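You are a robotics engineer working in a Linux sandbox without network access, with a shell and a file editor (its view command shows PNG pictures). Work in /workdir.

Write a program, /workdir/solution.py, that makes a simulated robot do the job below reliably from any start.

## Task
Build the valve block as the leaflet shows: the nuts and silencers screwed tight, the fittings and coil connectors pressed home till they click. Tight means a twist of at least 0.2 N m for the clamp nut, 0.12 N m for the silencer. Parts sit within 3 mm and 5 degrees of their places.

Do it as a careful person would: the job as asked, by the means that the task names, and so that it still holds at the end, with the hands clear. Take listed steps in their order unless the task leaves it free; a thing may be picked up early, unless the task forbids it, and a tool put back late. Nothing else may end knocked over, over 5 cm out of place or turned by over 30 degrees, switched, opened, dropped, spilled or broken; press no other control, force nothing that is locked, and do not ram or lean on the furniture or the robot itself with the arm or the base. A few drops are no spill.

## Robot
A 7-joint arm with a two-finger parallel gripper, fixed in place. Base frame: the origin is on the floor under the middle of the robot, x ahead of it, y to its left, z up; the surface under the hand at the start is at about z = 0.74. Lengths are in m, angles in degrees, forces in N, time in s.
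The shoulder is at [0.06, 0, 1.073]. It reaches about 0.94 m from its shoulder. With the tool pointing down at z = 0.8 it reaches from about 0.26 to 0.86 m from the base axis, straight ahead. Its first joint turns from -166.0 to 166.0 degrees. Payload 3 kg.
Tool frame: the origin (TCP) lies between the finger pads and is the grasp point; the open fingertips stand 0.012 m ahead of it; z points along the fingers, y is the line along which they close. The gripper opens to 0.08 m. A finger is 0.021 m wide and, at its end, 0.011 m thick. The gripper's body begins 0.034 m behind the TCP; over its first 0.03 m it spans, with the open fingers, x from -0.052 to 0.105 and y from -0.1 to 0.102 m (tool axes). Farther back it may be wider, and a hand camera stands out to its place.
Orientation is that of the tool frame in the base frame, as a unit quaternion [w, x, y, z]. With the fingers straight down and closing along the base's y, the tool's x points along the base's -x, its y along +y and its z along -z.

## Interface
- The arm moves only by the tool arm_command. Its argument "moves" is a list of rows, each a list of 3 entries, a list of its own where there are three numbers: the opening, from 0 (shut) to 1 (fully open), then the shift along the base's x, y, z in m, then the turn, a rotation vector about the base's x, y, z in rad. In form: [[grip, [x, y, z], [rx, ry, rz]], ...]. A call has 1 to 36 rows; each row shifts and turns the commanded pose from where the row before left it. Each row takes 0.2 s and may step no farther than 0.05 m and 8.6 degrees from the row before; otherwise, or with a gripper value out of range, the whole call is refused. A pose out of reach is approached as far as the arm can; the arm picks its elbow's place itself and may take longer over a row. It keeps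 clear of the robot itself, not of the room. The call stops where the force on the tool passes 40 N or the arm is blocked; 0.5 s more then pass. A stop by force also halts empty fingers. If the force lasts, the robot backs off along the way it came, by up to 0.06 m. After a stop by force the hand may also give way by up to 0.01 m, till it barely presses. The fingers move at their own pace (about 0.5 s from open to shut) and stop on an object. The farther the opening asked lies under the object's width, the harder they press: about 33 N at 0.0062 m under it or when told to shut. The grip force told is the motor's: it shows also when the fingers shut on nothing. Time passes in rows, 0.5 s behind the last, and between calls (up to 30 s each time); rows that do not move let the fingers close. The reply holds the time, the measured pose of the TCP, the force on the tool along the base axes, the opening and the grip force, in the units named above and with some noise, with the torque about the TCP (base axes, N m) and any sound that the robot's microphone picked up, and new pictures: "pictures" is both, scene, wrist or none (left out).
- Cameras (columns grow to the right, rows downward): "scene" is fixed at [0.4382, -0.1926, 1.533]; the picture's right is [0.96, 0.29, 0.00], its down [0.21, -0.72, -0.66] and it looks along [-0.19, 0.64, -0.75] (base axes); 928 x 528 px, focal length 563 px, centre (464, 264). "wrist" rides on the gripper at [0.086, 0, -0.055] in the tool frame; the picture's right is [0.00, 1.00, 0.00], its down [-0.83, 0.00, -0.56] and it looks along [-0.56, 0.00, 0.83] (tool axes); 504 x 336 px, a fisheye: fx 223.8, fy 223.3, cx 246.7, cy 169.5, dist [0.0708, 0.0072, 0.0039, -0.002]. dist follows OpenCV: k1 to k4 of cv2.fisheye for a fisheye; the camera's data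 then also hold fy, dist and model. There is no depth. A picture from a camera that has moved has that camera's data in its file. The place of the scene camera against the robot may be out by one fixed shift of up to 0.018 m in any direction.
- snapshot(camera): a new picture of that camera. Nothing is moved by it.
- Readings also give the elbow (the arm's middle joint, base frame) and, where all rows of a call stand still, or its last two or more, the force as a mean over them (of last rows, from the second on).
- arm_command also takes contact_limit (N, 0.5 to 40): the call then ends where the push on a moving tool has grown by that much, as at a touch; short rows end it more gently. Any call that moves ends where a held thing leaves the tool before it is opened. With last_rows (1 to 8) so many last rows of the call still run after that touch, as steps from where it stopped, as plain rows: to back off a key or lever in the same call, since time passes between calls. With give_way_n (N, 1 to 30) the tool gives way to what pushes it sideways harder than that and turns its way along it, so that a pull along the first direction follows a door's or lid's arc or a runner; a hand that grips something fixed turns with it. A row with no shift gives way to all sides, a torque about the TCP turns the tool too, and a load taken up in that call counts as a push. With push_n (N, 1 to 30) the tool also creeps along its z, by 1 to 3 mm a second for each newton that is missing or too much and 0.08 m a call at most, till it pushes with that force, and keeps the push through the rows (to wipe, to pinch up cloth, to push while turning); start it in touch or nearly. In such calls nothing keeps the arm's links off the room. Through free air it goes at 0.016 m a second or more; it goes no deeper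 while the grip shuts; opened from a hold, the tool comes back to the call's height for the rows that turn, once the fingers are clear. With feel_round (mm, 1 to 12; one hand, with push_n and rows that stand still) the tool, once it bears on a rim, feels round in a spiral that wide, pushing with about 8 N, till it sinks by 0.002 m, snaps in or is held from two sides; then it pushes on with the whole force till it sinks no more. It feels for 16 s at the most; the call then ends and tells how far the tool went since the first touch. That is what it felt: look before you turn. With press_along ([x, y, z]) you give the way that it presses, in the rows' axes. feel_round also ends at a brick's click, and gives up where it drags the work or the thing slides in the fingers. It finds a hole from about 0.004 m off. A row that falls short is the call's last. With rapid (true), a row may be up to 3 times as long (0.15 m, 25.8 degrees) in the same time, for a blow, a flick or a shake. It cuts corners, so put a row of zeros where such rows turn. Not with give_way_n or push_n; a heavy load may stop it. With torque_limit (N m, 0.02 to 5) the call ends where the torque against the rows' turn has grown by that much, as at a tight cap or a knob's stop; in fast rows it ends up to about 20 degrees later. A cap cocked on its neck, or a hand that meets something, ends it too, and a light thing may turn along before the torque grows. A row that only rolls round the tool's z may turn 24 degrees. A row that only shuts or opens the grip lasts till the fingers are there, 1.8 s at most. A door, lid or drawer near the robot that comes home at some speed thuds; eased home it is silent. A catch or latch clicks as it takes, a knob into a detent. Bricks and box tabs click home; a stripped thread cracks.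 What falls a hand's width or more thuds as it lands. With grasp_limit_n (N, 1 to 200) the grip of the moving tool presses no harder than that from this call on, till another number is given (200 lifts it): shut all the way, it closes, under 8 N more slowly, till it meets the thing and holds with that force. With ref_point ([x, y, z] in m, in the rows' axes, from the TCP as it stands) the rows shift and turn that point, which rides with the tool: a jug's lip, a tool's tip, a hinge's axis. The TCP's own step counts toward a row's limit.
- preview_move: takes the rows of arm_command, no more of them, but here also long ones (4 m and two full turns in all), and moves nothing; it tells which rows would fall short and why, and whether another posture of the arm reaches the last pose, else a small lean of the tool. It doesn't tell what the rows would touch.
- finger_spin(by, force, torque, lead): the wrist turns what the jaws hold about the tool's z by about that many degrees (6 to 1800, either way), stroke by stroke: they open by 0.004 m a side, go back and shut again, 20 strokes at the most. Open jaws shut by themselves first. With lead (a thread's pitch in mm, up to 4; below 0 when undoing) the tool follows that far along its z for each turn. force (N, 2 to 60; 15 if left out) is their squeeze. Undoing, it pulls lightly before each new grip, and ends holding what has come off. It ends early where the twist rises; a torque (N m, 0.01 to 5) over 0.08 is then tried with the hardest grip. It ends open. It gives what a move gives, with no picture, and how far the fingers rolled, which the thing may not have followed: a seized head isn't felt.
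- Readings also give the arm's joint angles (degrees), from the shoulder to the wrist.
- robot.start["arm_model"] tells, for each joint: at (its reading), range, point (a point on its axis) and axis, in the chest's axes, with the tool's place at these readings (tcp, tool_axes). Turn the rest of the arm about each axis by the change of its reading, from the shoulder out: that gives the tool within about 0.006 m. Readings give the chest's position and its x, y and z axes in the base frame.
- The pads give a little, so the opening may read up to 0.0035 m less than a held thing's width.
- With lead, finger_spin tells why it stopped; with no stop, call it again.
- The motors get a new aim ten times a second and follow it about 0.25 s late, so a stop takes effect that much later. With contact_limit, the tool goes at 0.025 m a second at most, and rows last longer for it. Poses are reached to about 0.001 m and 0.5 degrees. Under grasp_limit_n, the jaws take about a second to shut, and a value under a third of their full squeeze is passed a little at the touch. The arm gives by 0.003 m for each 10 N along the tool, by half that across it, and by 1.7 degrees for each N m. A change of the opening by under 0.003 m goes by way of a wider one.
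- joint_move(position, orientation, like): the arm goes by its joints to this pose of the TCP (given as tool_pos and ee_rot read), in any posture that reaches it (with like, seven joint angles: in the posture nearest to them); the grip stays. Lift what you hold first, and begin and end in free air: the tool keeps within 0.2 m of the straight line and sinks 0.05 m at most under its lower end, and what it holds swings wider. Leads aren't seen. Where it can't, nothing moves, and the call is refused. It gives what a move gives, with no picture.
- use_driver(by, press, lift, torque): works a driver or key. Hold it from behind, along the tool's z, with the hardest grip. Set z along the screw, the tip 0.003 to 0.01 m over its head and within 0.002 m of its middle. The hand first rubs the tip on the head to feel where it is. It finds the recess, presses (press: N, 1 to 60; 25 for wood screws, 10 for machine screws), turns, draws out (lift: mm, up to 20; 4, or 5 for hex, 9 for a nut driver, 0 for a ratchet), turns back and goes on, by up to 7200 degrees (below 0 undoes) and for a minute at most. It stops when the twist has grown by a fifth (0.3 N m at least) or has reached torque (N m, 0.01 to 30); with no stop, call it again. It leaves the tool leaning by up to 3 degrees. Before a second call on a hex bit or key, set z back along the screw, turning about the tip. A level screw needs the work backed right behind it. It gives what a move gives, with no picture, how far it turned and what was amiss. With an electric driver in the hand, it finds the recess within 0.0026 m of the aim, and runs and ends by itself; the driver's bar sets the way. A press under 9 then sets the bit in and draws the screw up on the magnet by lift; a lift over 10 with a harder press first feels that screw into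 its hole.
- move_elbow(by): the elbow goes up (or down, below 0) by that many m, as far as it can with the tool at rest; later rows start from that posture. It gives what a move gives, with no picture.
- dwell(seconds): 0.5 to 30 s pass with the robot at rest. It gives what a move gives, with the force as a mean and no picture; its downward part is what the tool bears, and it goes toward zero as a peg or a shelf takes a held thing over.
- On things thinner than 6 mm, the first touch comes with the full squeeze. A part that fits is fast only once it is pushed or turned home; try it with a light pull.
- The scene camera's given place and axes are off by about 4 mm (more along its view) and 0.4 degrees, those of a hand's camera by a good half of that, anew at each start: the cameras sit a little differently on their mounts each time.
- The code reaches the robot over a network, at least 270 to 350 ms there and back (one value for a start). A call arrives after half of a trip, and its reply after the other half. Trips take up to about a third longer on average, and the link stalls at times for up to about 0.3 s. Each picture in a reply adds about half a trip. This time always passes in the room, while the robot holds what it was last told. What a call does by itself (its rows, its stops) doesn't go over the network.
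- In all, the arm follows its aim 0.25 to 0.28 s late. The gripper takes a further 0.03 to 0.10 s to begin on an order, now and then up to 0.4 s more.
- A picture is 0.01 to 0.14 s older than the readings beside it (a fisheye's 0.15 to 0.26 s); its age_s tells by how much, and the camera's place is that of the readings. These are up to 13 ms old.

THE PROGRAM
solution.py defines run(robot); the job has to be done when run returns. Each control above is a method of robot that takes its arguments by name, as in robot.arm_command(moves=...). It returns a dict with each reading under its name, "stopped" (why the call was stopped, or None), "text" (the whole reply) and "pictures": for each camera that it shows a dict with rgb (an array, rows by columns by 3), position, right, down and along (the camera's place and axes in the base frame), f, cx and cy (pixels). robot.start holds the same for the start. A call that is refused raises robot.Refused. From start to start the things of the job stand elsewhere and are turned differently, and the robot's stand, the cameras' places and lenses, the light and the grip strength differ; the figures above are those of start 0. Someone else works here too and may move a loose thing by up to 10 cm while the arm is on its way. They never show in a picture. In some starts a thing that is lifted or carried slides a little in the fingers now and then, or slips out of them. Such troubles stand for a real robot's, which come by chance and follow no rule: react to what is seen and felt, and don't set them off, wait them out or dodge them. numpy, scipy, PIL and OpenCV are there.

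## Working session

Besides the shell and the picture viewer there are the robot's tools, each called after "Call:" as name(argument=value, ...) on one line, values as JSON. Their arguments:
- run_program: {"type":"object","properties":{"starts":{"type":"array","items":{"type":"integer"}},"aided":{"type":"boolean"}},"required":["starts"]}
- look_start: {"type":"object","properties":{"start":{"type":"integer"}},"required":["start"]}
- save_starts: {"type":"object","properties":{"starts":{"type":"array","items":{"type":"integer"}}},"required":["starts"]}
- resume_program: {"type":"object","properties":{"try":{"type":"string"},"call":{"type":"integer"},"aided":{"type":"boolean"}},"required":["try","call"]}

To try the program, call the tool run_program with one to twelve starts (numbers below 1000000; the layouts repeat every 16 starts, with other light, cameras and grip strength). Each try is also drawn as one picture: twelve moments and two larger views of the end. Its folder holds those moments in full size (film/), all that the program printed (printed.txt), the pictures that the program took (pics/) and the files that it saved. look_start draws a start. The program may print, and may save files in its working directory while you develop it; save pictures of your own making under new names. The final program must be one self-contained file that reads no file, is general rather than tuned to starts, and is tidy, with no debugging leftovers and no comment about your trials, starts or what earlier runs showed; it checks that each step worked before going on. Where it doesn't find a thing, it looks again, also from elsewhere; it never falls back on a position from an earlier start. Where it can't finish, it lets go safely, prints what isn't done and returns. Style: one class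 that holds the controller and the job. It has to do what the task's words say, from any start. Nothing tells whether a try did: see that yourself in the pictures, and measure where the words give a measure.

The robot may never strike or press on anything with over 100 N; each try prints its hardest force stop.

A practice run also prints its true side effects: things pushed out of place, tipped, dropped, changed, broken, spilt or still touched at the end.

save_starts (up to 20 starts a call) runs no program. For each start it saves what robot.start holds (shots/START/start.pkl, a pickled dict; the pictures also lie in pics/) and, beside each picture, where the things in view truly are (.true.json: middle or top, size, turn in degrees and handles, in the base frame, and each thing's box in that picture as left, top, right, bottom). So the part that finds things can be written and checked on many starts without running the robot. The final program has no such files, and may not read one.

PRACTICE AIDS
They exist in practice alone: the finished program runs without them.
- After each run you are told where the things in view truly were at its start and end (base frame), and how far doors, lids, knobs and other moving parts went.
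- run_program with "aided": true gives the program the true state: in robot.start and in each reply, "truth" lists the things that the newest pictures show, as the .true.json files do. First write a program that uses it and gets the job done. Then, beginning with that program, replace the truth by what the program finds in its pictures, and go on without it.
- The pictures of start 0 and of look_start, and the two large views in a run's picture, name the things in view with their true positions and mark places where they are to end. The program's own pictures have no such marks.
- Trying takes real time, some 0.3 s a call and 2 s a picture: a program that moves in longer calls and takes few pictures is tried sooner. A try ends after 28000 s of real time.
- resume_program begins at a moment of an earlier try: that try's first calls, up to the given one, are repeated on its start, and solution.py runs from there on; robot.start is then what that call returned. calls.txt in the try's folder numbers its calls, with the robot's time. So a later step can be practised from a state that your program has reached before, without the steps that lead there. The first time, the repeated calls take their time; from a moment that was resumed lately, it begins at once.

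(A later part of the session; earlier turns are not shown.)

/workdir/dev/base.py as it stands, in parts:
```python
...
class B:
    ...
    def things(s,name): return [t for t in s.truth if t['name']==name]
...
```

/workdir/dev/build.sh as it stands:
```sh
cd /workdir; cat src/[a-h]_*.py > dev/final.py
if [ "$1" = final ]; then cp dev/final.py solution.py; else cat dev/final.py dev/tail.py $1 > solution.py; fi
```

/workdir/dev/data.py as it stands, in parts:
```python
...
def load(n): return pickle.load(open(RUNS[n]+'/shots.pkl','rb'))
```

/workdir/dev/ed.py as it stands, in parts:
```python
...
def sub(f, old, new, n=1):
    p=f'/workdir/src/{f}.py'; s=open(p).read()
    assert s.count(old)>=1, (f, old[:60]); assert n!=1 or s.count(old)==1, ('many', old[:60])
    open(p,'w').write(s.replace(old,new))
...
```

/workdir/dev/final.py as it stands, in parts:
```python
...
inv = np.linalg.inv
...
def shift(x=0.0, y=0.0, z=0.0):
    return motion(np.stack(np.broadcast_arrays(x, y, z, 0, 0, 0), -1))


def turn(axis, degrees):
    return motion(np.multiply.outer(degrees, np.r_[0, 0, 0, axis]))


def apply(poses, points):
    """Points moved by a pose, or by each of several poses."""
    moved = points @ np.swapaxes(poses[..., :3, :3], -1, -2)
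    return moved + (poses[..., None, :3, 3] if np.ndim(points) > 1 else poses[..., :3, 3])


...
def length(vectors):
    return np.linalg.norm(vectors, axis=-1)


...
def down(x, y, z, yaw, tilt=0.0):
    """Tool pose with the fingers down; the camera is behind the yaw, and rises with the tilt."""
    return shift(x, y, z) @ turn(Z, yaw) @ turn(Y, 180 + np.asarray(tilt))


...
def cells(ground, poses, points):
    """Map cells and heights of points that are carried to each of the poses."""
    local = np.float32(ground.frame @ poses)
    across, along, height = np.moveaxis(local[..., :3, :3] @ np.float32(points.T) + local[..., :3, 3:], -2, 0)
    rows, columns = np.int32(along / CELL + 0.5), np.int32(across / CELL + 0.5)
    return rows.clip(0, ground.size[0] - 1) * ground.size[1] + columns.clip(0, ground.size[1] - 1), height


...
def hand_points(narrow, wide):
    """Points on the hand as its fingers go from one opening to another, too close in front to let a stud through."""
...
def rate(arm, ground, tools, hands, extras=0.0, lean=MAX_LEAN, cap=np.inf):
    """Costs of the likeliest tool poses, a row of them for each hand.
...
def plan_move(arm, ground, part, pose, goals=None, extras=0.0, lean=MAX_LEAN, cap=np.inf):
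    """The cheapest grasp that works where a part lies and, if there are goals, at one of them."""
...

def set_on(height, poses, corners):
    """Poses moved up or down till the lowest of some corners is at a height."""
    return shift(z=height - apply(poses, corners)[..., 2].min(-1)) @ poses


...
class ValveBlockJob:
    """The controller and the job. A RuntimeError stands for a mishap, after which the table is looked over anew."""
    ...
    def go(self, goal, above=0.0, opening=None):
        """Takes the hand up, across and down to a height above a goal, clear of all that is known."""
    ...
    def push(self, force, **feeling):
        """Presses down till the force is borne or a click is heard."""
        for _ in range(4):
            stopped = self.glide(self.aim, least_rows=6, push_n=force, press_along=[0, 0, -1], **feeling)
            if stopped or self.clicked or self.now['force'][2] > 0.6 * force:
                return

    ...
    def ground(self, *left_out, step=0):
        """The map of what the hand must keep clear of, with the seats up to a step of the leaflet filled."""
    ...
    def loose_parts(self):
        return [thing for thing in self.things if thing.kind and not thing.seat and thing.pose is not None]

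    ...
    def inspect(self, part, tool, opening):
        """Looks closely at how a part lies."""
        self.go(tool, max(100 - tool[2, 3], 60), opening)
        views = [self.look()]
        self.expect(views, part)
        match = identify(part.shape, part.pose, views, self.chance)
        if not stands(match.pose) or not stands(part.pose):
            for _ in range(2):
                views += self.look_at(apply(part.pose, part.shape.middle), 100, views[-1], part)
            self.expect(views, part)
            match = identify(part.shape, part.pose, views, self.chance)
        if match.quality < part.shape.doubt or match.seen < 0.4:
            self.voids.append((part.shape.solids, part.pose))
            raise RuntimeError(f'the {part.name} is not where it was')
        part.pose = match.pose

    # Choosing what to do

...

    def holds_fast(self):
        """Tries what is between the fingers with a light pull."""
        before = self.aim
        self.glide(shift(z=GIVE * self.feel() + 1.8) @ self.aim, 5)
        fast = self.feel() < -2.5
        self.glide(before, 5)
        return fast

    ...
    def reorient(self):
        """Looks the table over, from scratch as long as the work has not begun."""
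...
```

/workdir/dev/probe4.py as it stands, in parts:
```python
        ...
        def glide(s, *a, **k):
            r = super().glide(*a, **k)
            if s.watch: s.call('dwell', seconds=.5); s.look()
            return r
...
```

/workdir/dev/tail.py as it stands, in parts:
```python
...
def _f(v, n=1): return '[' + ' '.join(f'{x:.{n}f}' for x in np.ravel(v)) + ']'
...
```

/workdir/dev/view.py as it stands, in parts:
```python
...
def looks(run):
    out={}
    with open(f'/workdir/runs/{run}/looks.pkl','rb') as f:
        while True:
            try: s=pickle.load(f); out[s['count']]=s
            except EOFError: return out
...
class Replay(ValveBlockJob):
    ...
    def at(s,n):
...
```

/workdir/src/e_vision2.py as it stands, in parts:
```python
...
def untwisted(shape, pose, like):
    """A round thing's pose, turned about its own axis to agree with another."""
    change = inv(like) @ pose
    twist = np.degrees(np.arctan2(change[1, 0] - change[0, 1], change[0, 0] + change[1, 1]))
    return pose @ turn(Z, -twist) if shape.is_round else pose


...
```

```bash
cd /workdir; cat dev/r2.py; cat dev/r1.py | head -50; cat dev/ed.py; sed -n 1,58p src/b_models.py; sed -n 80,121p src/b_models.py; sed -n 144,149p src/b_models.py
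```

```text
import sys; A=sys.argv[1:]
from p3 import *
rng=np.random.default_rng(int(A[0])); bad=0; N=0
for n in eval(A[1]):
    j,T=world(n)
    for part in j.loose_parts():
        home=part.pose
        for k in range(int(A[2])):
            a=rng.uniform(0,360); r=rng.uniform(40,100)
            P=shift(*home[:3,3])@turn(Z,a)@shift(r)@turn(Z,rng.uniform(0,360) if not part.shape.slopes else -a+rng.uniform(-20,20))@shift(*-home[:3,3])@home
            P[2,3]-=apply(P,part.shape.corners)[:,2].min()
            g=j.ground(part)
            if g.space[cells(g,P[None],part.shape.edges.points)[0]].min()<8: continue
            g=j.ground(*j.loose_parts()); g2=j.ground(*j.loose_parts(),step=j.open_seats(part)[0].step-1); N+=1
            part.pose=P
            c=plan_move(j.arm,g2,part,P).cost
            if c==np.inf:
                c0=plan_move(j.arm,g,part,P).cost
                if c0==np.inf or length(P[:2,3]-j.manifold.pose[:2,3])>260:
                    bad+=1; L=inv(j.table.pose)@P
                    print(n,part.name,'up',P[2,2].round(1),'table',L[:2,3].round(),'yaw',np.degrees(np.arctan2(L[1,0],L[0,0])).round(),'man',j.where(P),'shoulder',length(P[:2,3]-j.arm.pivots[0,:2]).round(),'leaf',apply(inv(T['leaflet'].pose),P[:3,3])[:2].round(),'holder',apply(inv(T['holder'].pose),P[:3,3])[:2].round(),'now',round(c0,1),flush=True)
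            part.pose=home
print('bad',bad,'of',N)
from p3 import *
rng=np.random.default_rng(int(0)); bad=tot=0; H=[]
for n in 0,9,11:
    j,T=world(n); g=j.ground(); hp=hand_points(36,36); N=400
    tools=j.table.pose@down(rng.uniform(-330,330,N),rng.uniform(0,450,N),rng.uniform(15,70,N),rng.uniform(0,360,N),rng.choice([0,0,20,30,40,50,-20,-30],N))
    q,c=postures(j.arm,g,tools); ok=np.flatnonzero((c<10)&(room(g,tools,hp)>0))[:100]
    for a,b in zip(ok,ok[1:]):
        up=shift(z=25)@tools[a]; qa=solve(j.arm,up[None],q[a])[0][0]; tot+=1
        try:
            t,_=plan_route(j.arm,g,np.array([up,tools[b]]),np.array([qa,q[b]]),max(up[2,3],tools[b][2,3]+30),hp,apply(j.table.pose,100*Y)); H.append((t[0,2,3],len(t)))
        except RuntimeError: bad+=1; print(n,qa.round(),q[b].round())
print(bad,tot,np.percentile(H,[50,75,90,98],axis=0).T)
import re
def sub(f, old, new, n=1):
    p=f'/workdir/src/{f}.py'; s=open(p).read()
    assert s.count(old)>=1, (f, old[:60]); assert n!=1 or s.count(old)==1, ('many', old[:60])
    open(p,'w').write(s.replace(old,new))
def defn(f, name, new):
    """replace a whole def (function or method)"""
    p=f'/workdir/src/{f}.py'; s=open(p).read()
    m=re.search(rf'^( *)def {name}\(.*?(?=^\1(?:def |@|# |class )|^(?:def |@|# |class )|\Z)', s, re.S|re.M); assert m, name
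    tail=re.search(r'\n*\Z', m[0])[0]
    open(p,'w').write(s[:m.start()]+(new.strip('\n')+tail if new else '')+s[m.end():])


# Colours as seen against the table's: log red over green, log blue over green, log brightness.
# Each is a list of clusters, given by their middle and their spread.
PALE_BLUE = (0.0, 0.01, 0.0), (0.024, 0.06, 0.5)
ALUMINIUM = (0.14, -0.08, 0.15), (0.05, 0.09, 0.45)
COLOURS = {
    'table': [PALE_BLUE],
    'wall': [((-0.6, 0.9, -0.9), (0.4, 0.3, 0.6))],
    'red': [((1.0, -0.08, -0.78), (0.28, 0.13, 0.4))],
    'green': [((-0.6, -0.44, -0.85), (0.2, 0.15, 0.4))],
    'blue': [((-0.37, 0.38, -0.76), (0.13, 0.11, 0.35))],
    'cyan': [((-0.4, 0.22, -0.1), (0.14, 0.07, 0.3))],
    'orange': [((0.55, -0.8, -0.3), (0.1, 0.26, 0.45))],
    'brass': [((0.31, -0.63, -0.4), (0.09, 0.22, 0.6))],
    'bronze': [((0.29, -0.28, -0.24), (0.06, 0.1, 0.4))],
    'wood': [((0.31, -0.37, -0.3), (0.06, 0.1, 0.55))],
    'black': [((0.07, -0.02, -1.1), (0.1, 0.09, 0.3))],
    'dark': [((0.11, -0.05, -0.7), (0.05, 0.07, 0.4))],
    'grey': [((0.11, -0.07, -0.2), (0.045, 0.06, 0.35))],
    'light': [ALUMINIUM],
    'mirror': [PALE_BLUE, ALUMINIUM, ((0.06, 0.25, -0.2), (0.06, 0.18, 0.35))],
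    'unknown': [],
}
SHADE = {name: index for index, name in enumerate(COLOURS)}

BLOCK_TOP = 31.2
STATIONS = {'blue valve': -54, 'green valve': -18, 'blanking block': 18, 'red valve': 54}
SILENCER_PORTS = (-121.3, -29.4), (121.3, -29.4)
FITTING_PORTS = (-54, -34), (-18, -34), (54, -34)
STUDS = (-96, 10), (96, 10)
HOLDER_TOP = 17
HOLDER_HOLES = (-26, -48), (-26, 0), (-26, 48), (26, -30), (26, 30)


def manifold_solids():
    top = BLOCK_TOP
    solids = [box('light', 276, 100, 7.3, top), box('dark', 296, 114, 0, 7.3),
              rod('brass', 6.1, top, top + 0.6, 18, -34, sides=6)]
    solids += [rod('grey', 5, top, top + 0.05, *port) for port in SILENCER_PORTS + FITTING_PORTS]
    for x in STATIONS.values():
        solids += [rod('black', 6.1, top, top + 0.05, x, 2), rod('brass', 4.6, top, top + 7.8, x, 2, top=2.8),
                   rod('black', 4.7, top, top + 0.05, x, 30), rod('brass', 3.2, top, top + 6.2, x, 30, top=2.5)]
    for stud in STUDS:
        solids += [rod('light', 6.4, top, 57.7, *stud, sides=6), rod('light', 2.9, 57.7, 80.2, *stud)]
    return solids


def block_solids(colour):
    return [box(colour, 22, 56, 0, 26.2), rod('black', 5, -0.1, 0, y=-14), rod('black', 3.6, -0.1, 0, y=14)]


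def valve_solids(colour):
    return block_solids(colour) + [
        box('black', 20.8, 20.9, 26.2, 39.7, y=17.3), box('light', 10, 10, 39.7, 45.8, y=17.1),
        rod('brass', 2.6, 26.2, 26.3, y=-22, sides=12)]



def sight_lines(count):
    """Directions spread evenly over a sphere."""
    height, angle = 1 - (2 * np.arange(count) + 1) / count, np.arange(count) * np.pi * (3 - 5 ** 0.5)
    return np.c_[np.sqrt(1 - height ** 2)[:, None] * np.c_[np.cos(angle), np.sin(angle)], height]


SIGHTS = sight_lines(200)


def probe(shape, eyes, count):
    """For each eye: points on the faces and edges that it sees, the faces' colours, and the worth of both."""
    faces, edges, eyes = shape.faces, shape.edges, eyes[:, None]
    facing = (unit(eyes - faces.points) * faces.normals).sum(-1).clip(0)
    areas = facing * faces.size * in_sight(shape.solids, faces.points, eyes)
    lengths = edges_in_sight(shape.solids, edges, eyes) * edges.size * (3 + shape.radius / 20)
    lots = (np.arange(count) + 0.5) / count
    spots, lines = (np.array([np.searchsorted(row, lots * row[-1]) for row in weights.cumsum(1)])
                    for weights in (areas, lengths))
    points = np.concatenate([faces.points[spots], edges.points[lines], (edges.points + edges.ways)[lines]], 1)
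    return np.float32(points.swapaxes(1, 2)), faces.colour[spots], np.c_[areas.sum(1), lengths.sum(1)]


def make_shape(solids, key, rests=(), step=2.0, doubt=0.42, stress=1, is_round=False, slopes=False):
    """A thing's model.

    It has a key colour, which may be stressed, ways to rest besides upright, and a rating that is too poor.
    """
    corners = np.concatenate([body.corners for body in solids])
    middle, half = (corners.min(0) + corners.max(0)) / 2, np.ptp(corners, axis=0) / 2
    rests = np.array([np.eye(4)] + [turn(*rest) for rest in rests]) @ shift(*-middle)
    rests[:, 2, 3] -= apply(rests, corners)[..., 2].min(1)
    shape = Record(solids=solids, corners=corners, middle=middle, radius=length(half), rests=rests,
                   marks=middle + np.outer([1, -1], Z * length(half) if is_round else half),
                   faces=face_points(solids, 600), edges=edge_points(solids, step),
                   key=SHADE[key], doubt=doubt, is_round=is_round, slopes=slopes)
    shape.faces.size[shape.faces.colour == shape.key] *= stress
    eyes = np.split(middle + SIGHTS * (150 + shape.radius), 20)
    shape.probes = [np.concatenate(column) for column in zip(*(probe(shape, some, 40) for some in eyes))]
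    return shape


        'nut': make_shape(nut, 'orange', round_rests, is_round=True),
        'silencer': make_shape(silencer, 'bronze', [*round_rests, (Y, 100)], is_round=True),
        'connector': make_shape(connector, 'grey', round_rests),
        'fitting': make_shape(fitting, 'cyan', round_rests, doubt=0.29, stress=5, is_round=True),
        'blanking block': make_shape(block_solids('mirror'), 'mirror', [*block_rests, (Y, 180)]),
    }
```

```bash
cd /workdir; cat src/a_geometry.py; cat dev/p1.py
```

```text
"""Builds the valve block: silencers, fittings, valves, clamp bar, nuts, coil connectors.

Lengths are in mm and angles in degrees. Poses are 4 x 4 matrices in the base frame, lowered
so that the table top is z = 0. Things are modelled as sets of convex solids; the same models
serve to find them in the pictures and to keep the hand clear of them.
"""
from functools import lru_cache
from itertools import product
from types import SimpleNamespace as Record

import cv2
import numpy as np
from scipy.spatial import ConvexHull
from scipy.spatial.transform import Rotation

TABLE_HEIGHT = 740.0
OVERHANG = 27.0  # how far the arm may stand out over a table edge that has a wall behind it
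GIVE = 0.3  # how far the arm yields to a newton along the tool
X, Y, Z = np.eye(3)
inv = np.linalg.inv


# Poses

def motion(steps):
    """Poses from rows of a shift and a rotation vector."""
    steps = np.asarray(steps, float)
    poses = np.tile(np.eye(4), steps.shape[:-1] + (1, 1))
    turns = Rotation.from_rotvec(steps[..., 3:].reshape(-1, 3), degrees=True).as_matrix()
    poses[..., :3, :3] = turns.reshape(steps.shape[:-1] + (3, 3))
    poses[..., :3, 3] = steps[..., :3]
    return poses


def shift(x=0.0, y=0.0, z=0.0):
    return motion(np.stack(np.broadcast_arrays(x, y, z, 0, 0, 0), -1))


def turn(axis, degrees):
    return motion(np.multiply.outer(degrees, np.r_[0, 0, 0, axis]))


def apply(poses, points):
    """Points moved by a pose, or by each of several poses."""
    moved = points @ np.swapaxes(poses[..., :3, :3], -1, -2)
    return moved + (poses[..., None, :3, 3] if np.ndim(points) > 1 else poses[..., :3, 3])


def stepped(pose, way, swing):
    """A pose shifted, and turned about its own origin, in base axes."""
    return shift(*pose[:3, 3] + way) @ motion(np.r_[0, 0, 0, swing]) @ shift(*-pose[:3, 3]) @ pose


def spin(start, goal):
    """Rotation vector from one orientation to another, in base axes."""
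    change = goal[..., :3, :3] @ np.swapaxes(start[..., :3, :3], -1, -2)
    return Rotation.from_matrix(change).as_rotvec(degrees=True)


def length(vectors):
    return np.linalg.norm(vectors, axis=-1)


def unit(vectors):
    return vectors / (length(vectors)[..., None] + 1e-9)


def down(x, y, z, yaw, tilt=0.0):
    """Tool pose with the fingers down; the camera is behind the yaw, and rises with the tilt."""
    return shift(x, y, z) @ turn(Z, yaw) @ turn(Y, 180 + np.asarray(tilt))


# Solids and shapes

def solid(colour, corners):
    """Convex solid with its bounding planes, triangles, and edges with the faces that meet there."""
    corners = np.array(corners, float)
    hull = ConvexHull(corners)
    face, side = np.nonzero(hull.neighbors > np.arange(len(hull.simplices))[:, None])
    meeting = hull.equations[np.c_[face, hull.neighbors[face, side]], :3]
    ends = corners[hull.simplices[face[:, None], (side[:, None] + [1, 2]) % 3]]
    bent = (meeting[:, 0] * meeting[:, 1]).sum(1) < 0.9999
    return Record(colour=colour, corners=corners, edges=ends[bent], meeting=meeting[bent],
                  planes=np.unique(hull.equations.round(5), axis=0).astype(np.float32),
                  triangles=corners[hull.simplices], normals=hull.equations[:, :3])


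def box(colour, width, depth, low, high, x=0.0, y=0.0):
    spans = (x - width / 2, x + width / 2), (y - depth / 2, y + depth / 2), (low, high)
    return solid(colour, list(product(*spans)))


def rod(colour, radius, low, high, x=0.0, y=0.0, sides=16, top=None):
    angles = np.arange(sides) * 2 * np.pi / sides
    ring = np.c_[np.cos(angles), np.sin(angles), np.zeros(sides)]
    return solid(colour, np.r_[ring * radius + [x, y, low], ring * (top or radius) + [x, y, high]])


def entry(body, eye, rays):
    """How far from the eye each ray enters a solid; infinite where it misses."""
    slope = np.tensordot(body.planes[:, :3], rays, (1, -1)) + np.float32(1e-12)
    eye = np.reshape(eye, (1,) * (rays.ndim - eye.ndim) + eye.shape)
    reach = -np.moveaxis(eye @ body.planes[:, :3].T + body.planes[:, 3], -1, 0) / slope
    near, far = (reach * (slope < 0)).max(0), (reach + np.float32(1e20) * (slope < 0)).min(0)
    return np.where((0 < near) & (near < far), near, np.inf)


def in_sight(solids, points, eye):
    """Which points no solid hides from the eye."""
    rays = (points - eye).astype(np.float32)
    distance = length(rays)
    rays, eye = rays / distance[..., None], eye.astype(np.float32)
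    return np.all([entry(body, eye, rays) > distance - 0.4 for body in solids], 0)


def edge_points(solids, step):
    """Points along the edges, with their directions, adjoining faces and shares of length."""
    edges = np.concatenate([body.edges for body in solids])
    ways = edges[:, 1] - edges[:, 0]
    counts = np.ceil(length(ways) / step).astype(int)
    index = np.repeat(np.arange(len(edges)), counts)
    along = np.concatenate([(np.arange(count) + 0.5) / count for count in counts])
    return Record(points=edges[index, 0] + along[:, None] * ways[index], ways=unit(ways)[index],
                  meeting=np.concatenate([body.meeting for body in solids])[index],
                  size=(length(ways) / counts)[index])


def edges_in_sight(solids, edges, eye):
    """Which edge points show: sharp edges in front, and the outline of round faces."""
    facing = ((eye - edges.points)[..., None, :] * edges.meeting).sum(-1) > 0
    smooth = (edges.meeting[:, 0] * edges.meeting[:, 1]).sum(1) > 0.8
    shown = np.where(smooth, facing[..., 0] != facing[..., 1], facing.any(-1))
    return shown & in_sight(solids, edges.points, eye)


def face_points(solids, count):
    """Points strewn over the faces. Small solids tell the most, so they get more than their share."""
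    chance = np.random.default_rng(0)
    areas = [length(np.cross(*(body.triangles[:, 1:] - body.triangles[:, :1]).swapaxes(0, 1))) / 2
             for body in solids]
    shares = np.array([area.sum() for area in areas])
    shares = shares * (shares.max() / shares).clip(max=8) ** 0.5
    columns = []
    for body, area, share in zip(solids, areas, shares):
        number = int(np.ceil(count * share / shares.sum()))
        picked = np.searchsorted(area.cumsum(), (np.arange(number) + 0.5) / number * area.sum())
        points = np.einsum('nk,nkd->nd', chance.dirichlet([1, 1, 1], number), body.triangles[picked])
        columns.append((points, body.normals[picked], np.full(number, share / number),
                        np.full(number, SHADE[body.colour])))
    points, normals, size, colour = map(np.concatenate, zip(*columns))
    return Record(points=points, normals=normals, size=size, colour=colour)
import sys,pickle,time; sys.path.insert(0,'/workdir/dev')
from final import *
import final
W={**pickle.load(open('x0.pkl','rb')),**pickle.load(open('x1.pkl','rb'))}
SH=make_shapes(); final.make_shapes=lambda:SH
class Sim(ValveBlockJob):
    def where(s,P): return (inv(s.manifold.pose)@P)[:3,3].round().astype(int).tolist()
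    def glide(s,goal,*a,**k): s.aim=goal; s.now=dict(s.now,**{'joint angles':solve(s.arm,goal[None],s.joints)[0][0]}); return False
    def swing(s,goal,j): s.aim=goal; s.now=dict(s.now,**{'joint angles':j}); s.log.append(f'^{goal[2,3]:.0f}'); return True
    tool=property(lambda s:s.aim if hasattr(s,'aim') else tool_pose(s.now))
    def look(s): return None
    def refit(s,*a): return True
    def refit_held(s,v,**k): pass
    def refit_manifold(s,v): pass
    def check_seated(s,*a): pass
    def inspect(s,part,tool,opening): s.go(tool, max(100 - tool[2, 3], 60), opening)
    def grip(s,o): s.opening=o; s.now=dict(s.now,width=(o or s.width)/1000)
    def press_home(s,t): s.log.append(f'put l{np.degrees(np.arccos(-t[2,2].clip(-1,1))):.0f} r{room(s.ground(),t[None],releasing_hand(s.width))[0]}'); return True
    def pick(s,p):
        t=p.start@p.approach; s.log.append(f'\n  {p.part.name} {s.where(p.start)} c{p.cost:.1f} w{p.width:.0f}+{p.opening-p.width:.0f} l{np.degrees(np.arccos(-t[2,2].clip(-1,1))):.0f} r{room(s.ground(p.part),t[None],hand_points(round(p.width),round(p.opening)))[0]}'+('' if p.seats else ' PARK')+f' q{postures(s.arm,s.ground(),t[None])[0][0][2:6].round()}'); s.worst.append((round(p.cost),p.part.name,'' if p.seats else 'PARK')); super().pick(p)
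    def choose_place(s):
        r=super().choose_place(); t=r[0]@s.grasp; s.log.append(f'release l{np.degrees(np.arccos(-t[2,2].clip(-1,1))):.0f} tip{length(spin(r[0],r[2])):.0f} sp{r[1]}'); return r
    def topple(s): s.toppled=True
    def park(s):
        part=s.held; s.toppled=False; super().park()
        s.log.append(f'parked {s.where(part.pose)} {part.pose[2,2]:.1f}')
    def push(s,*a,**k): pass
    def screw(s,seat):
        st,span=s.screwing_arc(seat,seat.part.kind.widths[0]); s.go(st,30); s.glide(st@turn(Z,span*0)); s.log.append(f'span {span}'); seat.done=True
for n in eval(sys.argv[1]):
    j=Sim(Record(Refused=KeyError,start=pickle.load(open(f'../shots/{n}/start.pkl','rb')))); j.table,th=W[n]; j.log=[]; j.worst=[]; t0=time.time()
    for nm,P,q in th:
        t=[t for t in j.things if t.name==nm and t.pose is None][0]
        t.pose=P
    g=j.table.pose@down(0,115,215,90); j.swing(g,postures(j.arm,j.ground(),g[None])[0][0])
    try:
        for k in range(60):
            if all(s.done for s in j.seats): break
            j.advance()
    except RuntimeError as e: j.log.append(f'FAIL {e}'); j.worst.append((99,str(e)))
    print(n,f'{time.time()-t0:.0f}s',*(j.log if len(sys.argv)>2 else [[w for w in j.worst if w[0]>7],'maxz',max(int(x[1:]) for x in j.log[2:] if x[0]=='^')]),flush=True)
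```

```bash
cd /workdir/dev; export OMP_NUM_THREADS=1; cat > r3.py <<'E'
import sys; A=sys.argv[1:]
from view import *
import time, collections
rng=np.random.default_rng(int(A[0])); N=collections.Counter(); B=collections.Counter(); cases=[]
class R(Replay):
    def look(s): return None
for st in eval(A[1]):
    j=R(f'029_start{st}')
    ks=[k for k,s in j.looks.items() if s['held'] is not None]
    for k in rng.choice(ks,int(A[2])):
        j.at(k); part=j.held; j.held=None
        g=j.ground(part)
        for _ in range(200):
            P=j.manifold.pose@shift(rng.uniform(-230,230),rng.uniform(-140,140))@turn(Z,rng.uniform(0,360))@part.shape.rests[rng.integers(0 if part.kind.steady else 1,len(part.shape.rests))]
            sp=g.space[cells(g,P[None],part.shape.edges.points)[0]].min()
            if sp>0: break
        else: continue
        part.pose=P; N[part.name]+=1
        c=plan_move(j.arm,g,part,P).cost
        if c==np.inf:
            g2=j.ground(*j.loose_parts()); c2=plan_move(j.arm,g2,part,P).cost
            L=inv(j.manifold.pose)@P
            if c2==np.inf: B[part.name]+=1; cases.append((st,k,[t is part for t in j.things].index(True),P))
            print(st,k,part.name,'up',P[2,:3].round(1),L[:2,3].round(),'space',round(sp),'alone',round(c2,1),flush=True)
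print({n:(B[n],N[n]) for n in N},sum(B.values()),sum(N.values()))
pickle.dump(cases,open(f'cases{A[0]}.pkl','wb'))
E
(time python3 r3.py 0 "range(300,306)" 25 > /tmp/r3a.txt) 2>&1 | grep real & python3 r3.py 1 "range(306,312)" 25 > /tmp/r3b.txt; wait; cat /tmp/r3a.txt /tmp/r3b.txt
```

```text
real	2m18.167s
300 104 silencer up [-1. -0.  0.] [-122.   86.] space 4 alone 0.3
300 215 fitting up [ 0.  0. -1.] [-166.   57.] space 10 alone 1.5
301 181 fitting up [-1. -0.  0.] [189.  24.] space 8 alone inf
301 588 connector up [-1. -0. -0.] [-132.   66.] space 4 alone inf
301 204 fitting up [-1. -0. -0.] [75. 91.] space 9 alone inf
301 40 silencer up [-1.   0.  -0.2] [ 78. 124.] space 4 alone 12.7
301 371 clamp bar up [0. 1. 0.] [-81. -92.] space 8 alone inf
301 181 fitting up [-0.  0. -1.] [190.  77.] space 2 alone inf
304 200 fitting up [-1. -0.  0.] [-208.   63.] space 21 alone 0.3
305 474 nut up [-1.  0.  0.] [41. 79.] space 4 alone inf
{'connector': (1, 30), 'clamp bar': (1, 18), 'red valve': (0, 12), 'fitting': (3, 27), 'silencer': (0, 18), 'blanking block': (0, 10), 'nut': (1, 10), 'blue valve': (0, 11), 'green valve': (0, 14)} 6 150
306 560 connector up [ 0.  0. -1.] [-133.   93.] space 7 alone inf
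306 225 fitting up [-1.  0.  0.] [-140.  123.] space 6 alone 7.2
308 647 connector up [ 0.  0. -1.] [-73. 123.] space 3 alone inf
309 274 clamp bar up [-0.  1.  0.] [ 79. -86.] space 3 alone inf
309 274 clamp bar up [-0. -0.  1.] [-96. -96.] space 3 alone 10.8
311 347 clamp bar up [-0.  0.  1.] [-61. -86.] space 20 alone inf
311 223 fitting up [ 0.  0. -1.] [-32. -66.] space 3 alone inf
311 106 silencer up [-1.  -0.  -0.2] [57. 65.] space 6 alone 14.2
{'blue valve': (0, 10), 'green valve': (0, 10), 'nut': (0, 13), 'connector': (2, 27), 'silencer': (0, 27), 'fitting': (1, 22), 'red valve': (0, 13), 'clamp bar': (2, 18), 'blanking block': (0, 10)} 5 150
```

```bash
cd /workdir/dev; export OMP_NUM_THREADS=1; ls cases*.pkl; cat > r4.py <<'E'
from view import *
import glob
class R(Replay):
    def look(s): return None
cases=sum((pickle.load(open(f,'rb')) for f in sorted(glob.glob('cases*.pkl'))),[])
for st,k,i,P in cases:
    j=R(f'029_start{st}'); j.at(k); part=j.things[i]; j.held=None; part.pose=P
    g=j.ground(part); pts=apply(P,part.shape.edges.points); mid=apply(P,part.shape.middle); top=pts[:,2].max()
    yaws=np.arange(0,360,10); tilts=np.arange(-50,51,10)
    # (a) press on top
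    tools=down(*mid[:2],top,yaws,tilts[:,None]).reshape(-1,4,4)@shift(z=-12)
    tools=set_on(top-1,tools,np.array([[10.5,0,12],[-10.5,0,12]]))
    ca=min(rate(j.arm,g,t[None],[hand_points(0,0)]).min() for t in np.split(tools,len(tilts)))
    # (b) straddle
    cb=np.inf; best=None
    for yaw in yaws:
        f=turn(Z,yaw); ys=pts@f[:3,1]; w=np.ptp(ys)
        if w>72: continue
        c=mid+f[:3,1]*((ys.max()+ys.min())/2-mid@f[:3,1])
        tools=set_on(max(top/2-4,3),down(*c,yaw,tilts)@shift(z=-7),np.array([[10.5,0,12],[-10.5,0,12]]))
        cc=rate(j.arm,g,tools[None],[hand_points(round(w+6),round(w+6))])[0]
        if cc.min()<cb: cb,best=cc.min(),(yaw,tilts[cc.argmin()],round(w))
    L=inv(j.manifold.pose)@P
    print(st,k,part.name,P[2,:3].round(1),L[:2,3].round(),'press',round(ca,1),'straddle',round(cb,1),best,flush=True)
E
python3 r4.py
```

```text
cases0.pkl
cases1.pkl
301 181 fitting [-1. -0.  0.] [189.  24.] press 1.7 straddle 4.4 (np.int64(320), np.int64(0), 32)
301 588 connector [-1. -0. -0.] [-132.   66.] press 1.0 straddle 2.3 (np.int64(60), np.int64(20), 30)
301 204 fitting [-1. -0. -0.] [75. 91.] press 0.2 straddle 0.7 (np.int64(50), np.int64(0), 32)
301 371 clamp bar [0. 1. 0.] [-81. -92.] press 0.7 straddle inf None
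301 181 fitting [-0.  0. -1.] [190.  77.] press 0.1 straddle inf None
305 474 nut [-1.  0.  0.] [41. 79.] press 1.5 straddle 2.3 (np.int64(40), np.int64(20), 27)
306 560 connector [ 0.  0. -1.] [-133.   93.] press 0.0 straddle 6.3 (np.int64(110), np.int64(40), 30)
308 647 connector [ 0.  0. -1.] [-73. 123.] press 0.4 straddle 7.0 (np.int64(110), np.int64(30), 30)
309 274 clamp bar [-0.  1.  0.] [ 79. -86.] press 0.8 straddle inf None
311 347 clamp bar [-0.  0.  1.] [-61. -86.] press 1.7 straddle inf None
311 223 fitting [ 0.  0. -1.] [-32. -66.] press 1.7 straddle inf None
```

```bash
cd /workdir/dev; export OMP_NUM_THREADS=1; mkdir -p /workdir/dev/bak && cp -r /workdir/src /workdir/dev/bak/src_029; cat > e1.py <<'E'
from ed import *
sub('g_plan','''def set_on(height, poses, corners):''','''def plan_drag(arm, ground, part):
    """Tool poses between which the shut fingers, pressed on a low part, can draw it toward the open."""
    corners, tilts = apply(part.pose, part.shape.corners), np.array([[0], [-25], [25], [45]])
    peak = corners[corners[:, 2] > corners[:, 2].max() - 1].mean(0)
    tools = (down(*peak, np.arange(0, 360, 20), tilts) @ shift(10 * np.sign(tilts), 0, -12)).reshape(1, -1, 4, 4)
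    headings = turn(Z, np.arange(0, 360, 20)[:, None])
    paths = headings @ shift(np.linspace(0, 45, 6)) @ inv(headings)
    space = ground.space[cells(ground, paths @ part.pose, part.shape.edges.points)[0]]
    gains = space[:, -1].clip(max=80).mean(1) * (space.min((1, 2)) >= min(space[0, 0].min(), 3))
    for index in np.argsort(-gains)[:(gains > 0).sum()]:
        costs = sum(rate(arm, ground, step @ tools, [hand_points(0, 0)])[0] for step in paths[index])
        if costs.min() < np.inf and np.ptp(corners[:, 2]) < 30:
            return paths[index, [0, -1]] @ tools[0, costs.argmin()]
    raise RuntimeError(f'no way to take hold of the {part.name}')


def set_on(height, poses, corners):''')
sub('h_job','''    def holds_fast(self):''','''    def drag(self, part):
        """Draws a part that is too hemmed in to be grasped over the table, and looks where it has come to lie."""
        start, end = plan_drag(self.arm, self.ground(part), part)
        self.go(start, 15, 0)
        self.glide(shift(z=-3) @ start, 8, contact_limit=2)
        self.push(5)
        self.glide(end @ inv(start) @ self.aim, 12, contact_limit=10)
        self.reorient()

    def holds_fast(self):''')
sub('h_job','''        part.pose = match.pose

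    # Choosing''','''        part.pose = untwisted(part.shape, match.pose, part.pose)

    # Choosing''')
E
python3 e1.py; sh build.sh; cat > r4.py <<'E'
from view import *
import glob,time
class R(Replay):
    def look(s): return None
for t in (-25,25):
    T=down(0,0,0,0,t)@shift(10*np.sign(t),0,-12); print(t,apply(T,np.array([[10.5,0,12],[-10.5,0,12]])).round(1))
cases=sum((pickle.load(open(f,'rb')) for f in sorted(glob.glob('cases*.pkl'))),[])
for st,k,i,P in cases:
    j=R(f'029_start{st}'); j.at(k); part=j.things[i]; j.held=None; part.pose=P; out=[]; t0=time.time()
    g=j.ground(part)
    for n in range(8):
        L=inv(j.manifold.pose)@part.pose; c=plan_move(j.arm,g,part,part.pose).cost; out.append((L[:2,3].round().tolist(),round(c,1)))
        if c<np.inf: break
        try: a,b=plan_drag(j.arm,g,part)
        except RuntimeError as e: out.append(str(e)); break
        out.append(f'l{np.degrees(np.arccos(-a[2,2])):.0f}'); part.pose=b@inv(a)@part.pose
    print(st,k,part.name,P[2,:3].round(1),*out,f'{time.time()-t0:.0f}s',flush=True)
E
python3 r4.py; cat probe4.py
```

```text
-25 [[-0.5  0.  -0.2]
 [18.6  0.   8.7]]
25 [[-18.6   0.    8.7]
 [  0.5   0.   -0.2]]
301 181 fitting [-1. -0.  0.] ([189.0, 24.0], inf) l0 ([177.0, 68.0], np.float64(11.0)) 3s
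301 588 connector [-1. -0. -0.] ([-132.0, 66.0], inf) l0 ([-144.0, 110.0], np.float64(2.0)) 4s
301 204 fitting [-1. -0. -0.] ([75.0, 91.0], inf) l0 ([38.0, 117.0], np.float64(0.7)) 3s
301 371 clamp bar [0. 1. 0.] ([-81.0, -92.0], inf) l0 ([-125.0, -80.0], np.float64(11.5)) 4s
301 181 fitting [-0.  0. -1.] ([190.0, 77.0], inf) no way to take hold of the fitting 10s
305 474 nut [-1.  0.  0.] ([41.0, 79.0], inf) l25 ([-3.0, 90.0], np.float64(12.5)) 5s
306 560 connector [ 0.  0. -1.] ([-133.0, 93.0], inf) l0 ([-176.0, 104.0], np.float64(0.1)) 2s
308 647 connector [ 0.  0. -1.] ([-73.0, 123.0], inf) l0 ([-116.0, 134.0], np.float64(0.5)) 2s
309 274 clamp bar [-0.  1.  0.] ([79.0, -86.0], inf) l0 ([35.0, -90.0], inf) l0 ([-10.0, -94.0], inf) l0 ([35.0, -90.0], inf) l0 ([-10.0, -94.0], inf) l0 ([35.0, -90.0], inf) l0 ([-10.0, -94.0], inf) l0 ([35.0, -90.0], inf) l0 27s
311 347 clamp bar [-0.  0.  1.] ([-61.0, -86.0], inf) l45 ([-105.0, -74.0], inf) l25 ([-150.0, -78.0], np.float64(4.4)) 9s
311 223 fitting [ 0.  0. -1.] ([-32.0, -66.0], inf) no way to take hold of the fitting 23s


def run(robot):
    global _job
    class J(ValveBlockJob):
        watch = False
        def topple(s):
            s.watch = True; s.look(); super().topple(); s.watch = False
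        def glide(s, *a, **k):
            r = super().glide(*a, **k)
            if s.watch: s.call('dwell', seconds=.5); s.look()
            return r
    j = _job = J(robot); j.reorient()
    bar = [t for t in j.things if t.name == 'clamp bar'][0]
    for k in range(2):
        try:
            j.move(j.plan(bar)); want = j.rel(bar.pose); lean = np.degrees(np.arccos(-j.aim[2, 2]))
            plan = j.plan(bar); j.inspect(bar, plan.start @ plan.approach, 30)
            print(k, f'roll {lean:.0f}', _f(j.grasp[:3, 3]), want, '->', j.rel(bar.pose))
            if abs(bar.pose[2, 2]) > .9: break
        except RuntimeError as e:
            print(k, e); j.step = 2; j.reorient()
```

```bash
cd /workdir/dev; export OMP_NUM_THREADS=1; cat > probe5.py <<'E'


def run(robot):
    global _job
    j = _job = ValveBlockJob(robot); j.reorient(); j.step = 2
    ptp = np.ptp
    def named(n): return [t for t in j.things if t.name == n and t.pose is not None]
    for name, times in ('connector', 1), ('nut', 1), ('blanking block', 1), ('fitting', 3), ('silencer', 2), ('clamp bar', 1):
        near = min(named(name), key=lambda t: length(t.pose[:3, 3] - j.hub)).pose
        for k in range(times):
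            try:
                part = min(named(name), key=lambda t: length(t.pose[:3, 3] - near[:3, 3]))
                before = part.pose; mid = apply(before, part.shape.middle)
                np.ptp = lambda a, **k: 0 if np.ndim(a) == 1 and not k else ptp(a, **k)
                a, b = plan_drag(j.arm, j.ground(part), part)
                j.go(a, 15, 0); np.ptp = ptp
                j.glide(shift(z=-3) @ a, 8, contact_limit=2); j.push(5); j.look()
                stop = j.glide(b @ inv(a) @ j.aim, 12, contact_limit=10); j.look()
                j.reorient()
                want = (b - a)[:3, 3]
                part = min(named(name), key=lambda t: length(apply(t.pose, t.shape.middle) - mid - want / 2)); near = part.pose
                print(name, 'up', _f(before[2, :3]), '->', _f(near[2, :3]), 'want', _f(want, 0), 'got', _f(apply(near, part.shape.middle) - mid, 0), 'stop', stop)
            except RuntimeError as e:
                np.ptp = ptp; print(name, e); j.reorient()
E
sh build.sh dev/probe5.py
```

```text
(no output)
```

Call:
run_program(starts=[11,4], aided=true)

```text
start 11: the program ran to its end; ended at 587 s after 216 calls; force stops 1, the hardest at 40 N; side effects: none; picture: runs/030_start11/film.png
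truly, at the start (base frame, m): solenoid valve middle [0.266, 0.667, 0.763], turned 122.0 degrees; solenoid valve middle [0.189, 0.687, 0.763], turned 97.0 degrees; blanking block middle [0.222, 0.588, 0.753], turned -176.0 degrees; solenoid valve middle [0.134, 0.657, 0.763], turned 47.0 degrees; clamp bar middle [0.467, 0.586, 0.751], turned -85.0 degrees; clamp nut middle [0.318, 0.384, 0.748], turned -57.0 degrees; clamp nut middle [0.647, 0.401, 0.748], turned 45.0 degrees; silencer middle [0.619, 0.552, 0.763], turned 165.0 degrees; silencer middle [0.473, 0.236, 0.752], turned 130.0 degrees; push-in fitting middle [0.409, 0.308, 0.756], turned -29.0 degrees; push-in fitting middle [0.499, 0.459, 0.756], turned 11.0 degrees; push-in fitting middle [0.661, 0.278, 0.756], turned 176.0 degrees; coil connector middle [0.323, 0.715, 0.753], turned 152.0 degrees; coil connector middle [0.264, 0.438, 0.753], turned -90.0 degrees; coil connector middle [0.366, 0.809, 0.753], turned -121.0 degrees; valve manifold middle [0.371, 0.463, 0.78], turned -45.0 degrees
truly, at the end (base frame, m): solenoid valve middle [0.266, 0.667, 0.763], turned 122.0 degrees; solenoid valve middle [0.189, 0.687, 0.763], turned 97.0 degrees; blanking block middle [0.182, 0.574, 0.753], turned -177.0 degrees; solenoid valve middle [0.134, 0.657, 0.763], turned 47.0 degrees; clamp bar middle [0.437, 0.614, 0.751], turned -88.0 degrees; clamp nut middle [0.295, 0.422, 0.748], turned -58.0 degrees; clamp nut middle [0.647, 0.401, 0.748], turned 45.0 degrees; silencer middle [0.619, 0.552, 0.763], turned 165.0 degrees; silencer middle [0.462, 0.265, 0.752], turned -54.0 degrees; push-in fitting middle [0.409, 0.308, 0.756], turned -29.0 degrees; push-in fitting middle [0.532, 0.45, 0.747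], turned 70.0 degrees; push-in fitting middle [0.661, 0.278, 0.756], turned 176.0 degrees; coil connector middle [0.323, 0.715, 0.753], turned 152.0 degrees; coil connector middle [0.247, 0.466, 0.753], turned -88.0 degrees; coil connector middle [0.366, 0.809, 0.753], turned -121.0 degrees; parts holder middle [0.573, 0.295, 0.748], turned -47.0 degrees
connector up [0.0 0.0 1.0] -> [0.0 0.0 1.0] want [-22 39 0] got [-17 28 -0] stop True
nut up [-0.0 -0.0 1.0] -> [0.0 0.0 1.0] want [-22 39 0] got [-22 39 0] stop False
blanking block up [0.0 0.0 1.0] -> [0.0 0.0 1.0] want [-42 -15 0] got [-41 -15 -0] stop False
fitting up [0.0 0.0 1.0] -> [-1.0 -0.0 0.0] want [42 -15 0] got [19 -7 -9] stop False
fitting up [-1.0 -0.0 0.0] -> [-1.0 -0.0 0.0] want [42 -15 0] got [5 -1 -0] stop True
fitting up [-1.0 -0.0 0.0] -> [-1.0 0.0 0.0] want [42 -15 0] got [9 -2 0] stop True
silencer up [-1.0 0.0 -0.2] -> [-1.0 -0.0 -0.0] want [-22 39 0] got [-12 16 0] stop False
silencer up [-1.0 -0.0 -0.0] -> [-1.0 0.0 -0.0] want [-8 44 0] got [0 13 -0] stop True
clamp bar up [-0.0 1.0 0.0] -> [-0.0 1.0 0.0] want [-34 29 0] got [-30 28 0] stop False

start 4: the program ran to its end; ended at 588 s after 216 calls; force stops 0; side effects: none; picture: runs/030_start4/film.png
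truly, at the start (base frame, m): solenoid valve middle [0.357, 0.735, 0.763], turned -65.0 degrees; solenoid valve middle [0.202, 0.55, 0.763], turned 106.0 degrees; blanking block middle [0.227, 0.63, 0.753], turned 0.0 degrees; solenoid valve middle [0.311, 0.668, 0.763], turned 23.0 degrees; clamp bar middle [0.4, 0.469, 0.756], turned 123.0 degrees; clamp nut middle [0.544, 0.327, 0.748], turned -36.0 degrees; clamp nut middle [0.617, 0.329, 0.748], turned -145.0 degrees; silencer middle [0.589, 0.289, 0.763], turned 139.0 degrees; silencer middle [0.683, 0.327, 0.763], turned 68.0 degrees; push-in fitting middle [0.55, 0.447, 0.756], turned -148.0 degrees; push-in fitting middle [0.636, 0.23, 0.756], turned 157.0 degrees; push-in fitting middle [0.481, 0.334, 0.756], turned 131.0 degrees; coil connector middle [0.419, 0.552, 0.753], turned -56.0 degrees; coil connector middle [0.155, 0.479, 0.753], turned 39.0 degrees; coil connector middle [0.484, 0.514, 0.753], turned -178.0 degrees; parts holder middle [0.527, 0.201, 0.748], turned -45.0 degrees
truly, at the end (base frame, m): solenoid valve middle [0.357, 0.735, 0.763], turned -65.0 degrees; solenoid valve middle [0.202, 0.55, 0.763], turned 106.0 degrees; blanking block middle [0.229, 0.642, 0.753], turned 0.0 degrees; solenoid valve middle [0.311, 0.668, 0.763], turned 23.0 degrees; clamp bar middle [0.363, 0.487, 0.745], turned 123.0 degrees; clamp nut middle [0.567, 0.366, 0.748], turned -36.0 degrees; clamp nut middle [0.617, 0.329, 0.748], turned -145.0 degrees; silencer middle [0.671, 0.272, 0.752], turned 68.0 degrees; silencer middle [0.683, 0.327, 0.763], turned 68.0 degrees; push-in fitting middle [0.55, 0.447, 0.756], turned -148.0 degrees; push-in fitting middle [0.636, 0.23, 0.756], turned 157.0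 degrees; push-in fitting middle [0.507, 0.328, 0.747], turned 70.0 degrees; coil connector middle [0.419, 0.552, 0.753], turned -56.0 degrees; coil connector middle [0.121, 0.506, 0.753], turned 39.0 degrees; coil connector middle [0.484, 0.514, 0.753], turned -178.0 degrees; parts holder middle [0.527, 0.201, 0.748], turned -45.0 degrees
connector up [-0.0 0.0 1.0] -> [-0.0 0.0 1.0] want [-34 29 0] got [-34 28 -0] stop False
nut up [-0.0 0.0 1.0] -> [0.0 0.0 1.0] want [22 39 0] got [23 39 0] stop False
blanking block up [-0.0 0.0 1.0] -> [0.0 0.0 1.0] want [8 44 0] got [2 12 0] stop True
fitting up [0.0 0.0 1.0] -> [-1.0 0.2 -0.1] want [42 -15 0] got [18 -7 -7] stop False
fitting up [-1.0 0.2 -0.1] -> [-1.0 0.0 -0.0] want [45 0 0] got [4 2 -2] stop True
fitting up [-1.0 0.0 -0.0] -> [-1.0 0.0 -0.0] want [42 -15 0] got [3 -1 0] stop False
silencer up [-0.0 0.0 1.0] -> [-1.0 -0.0 -0.2] want [42 -15 0] got [36 -17 -11] stop False
silencer up [-1.0 -0.0 -0.2] -> [-1.0 -0.0 0.0] want [45 0 0] got [45 1 0] stop False
clamp bar up [-0.1 0.0 1.0] -> [0.0 -0.0 1.0] want [-42 15 0] got [-37 18 -11] stop False
```

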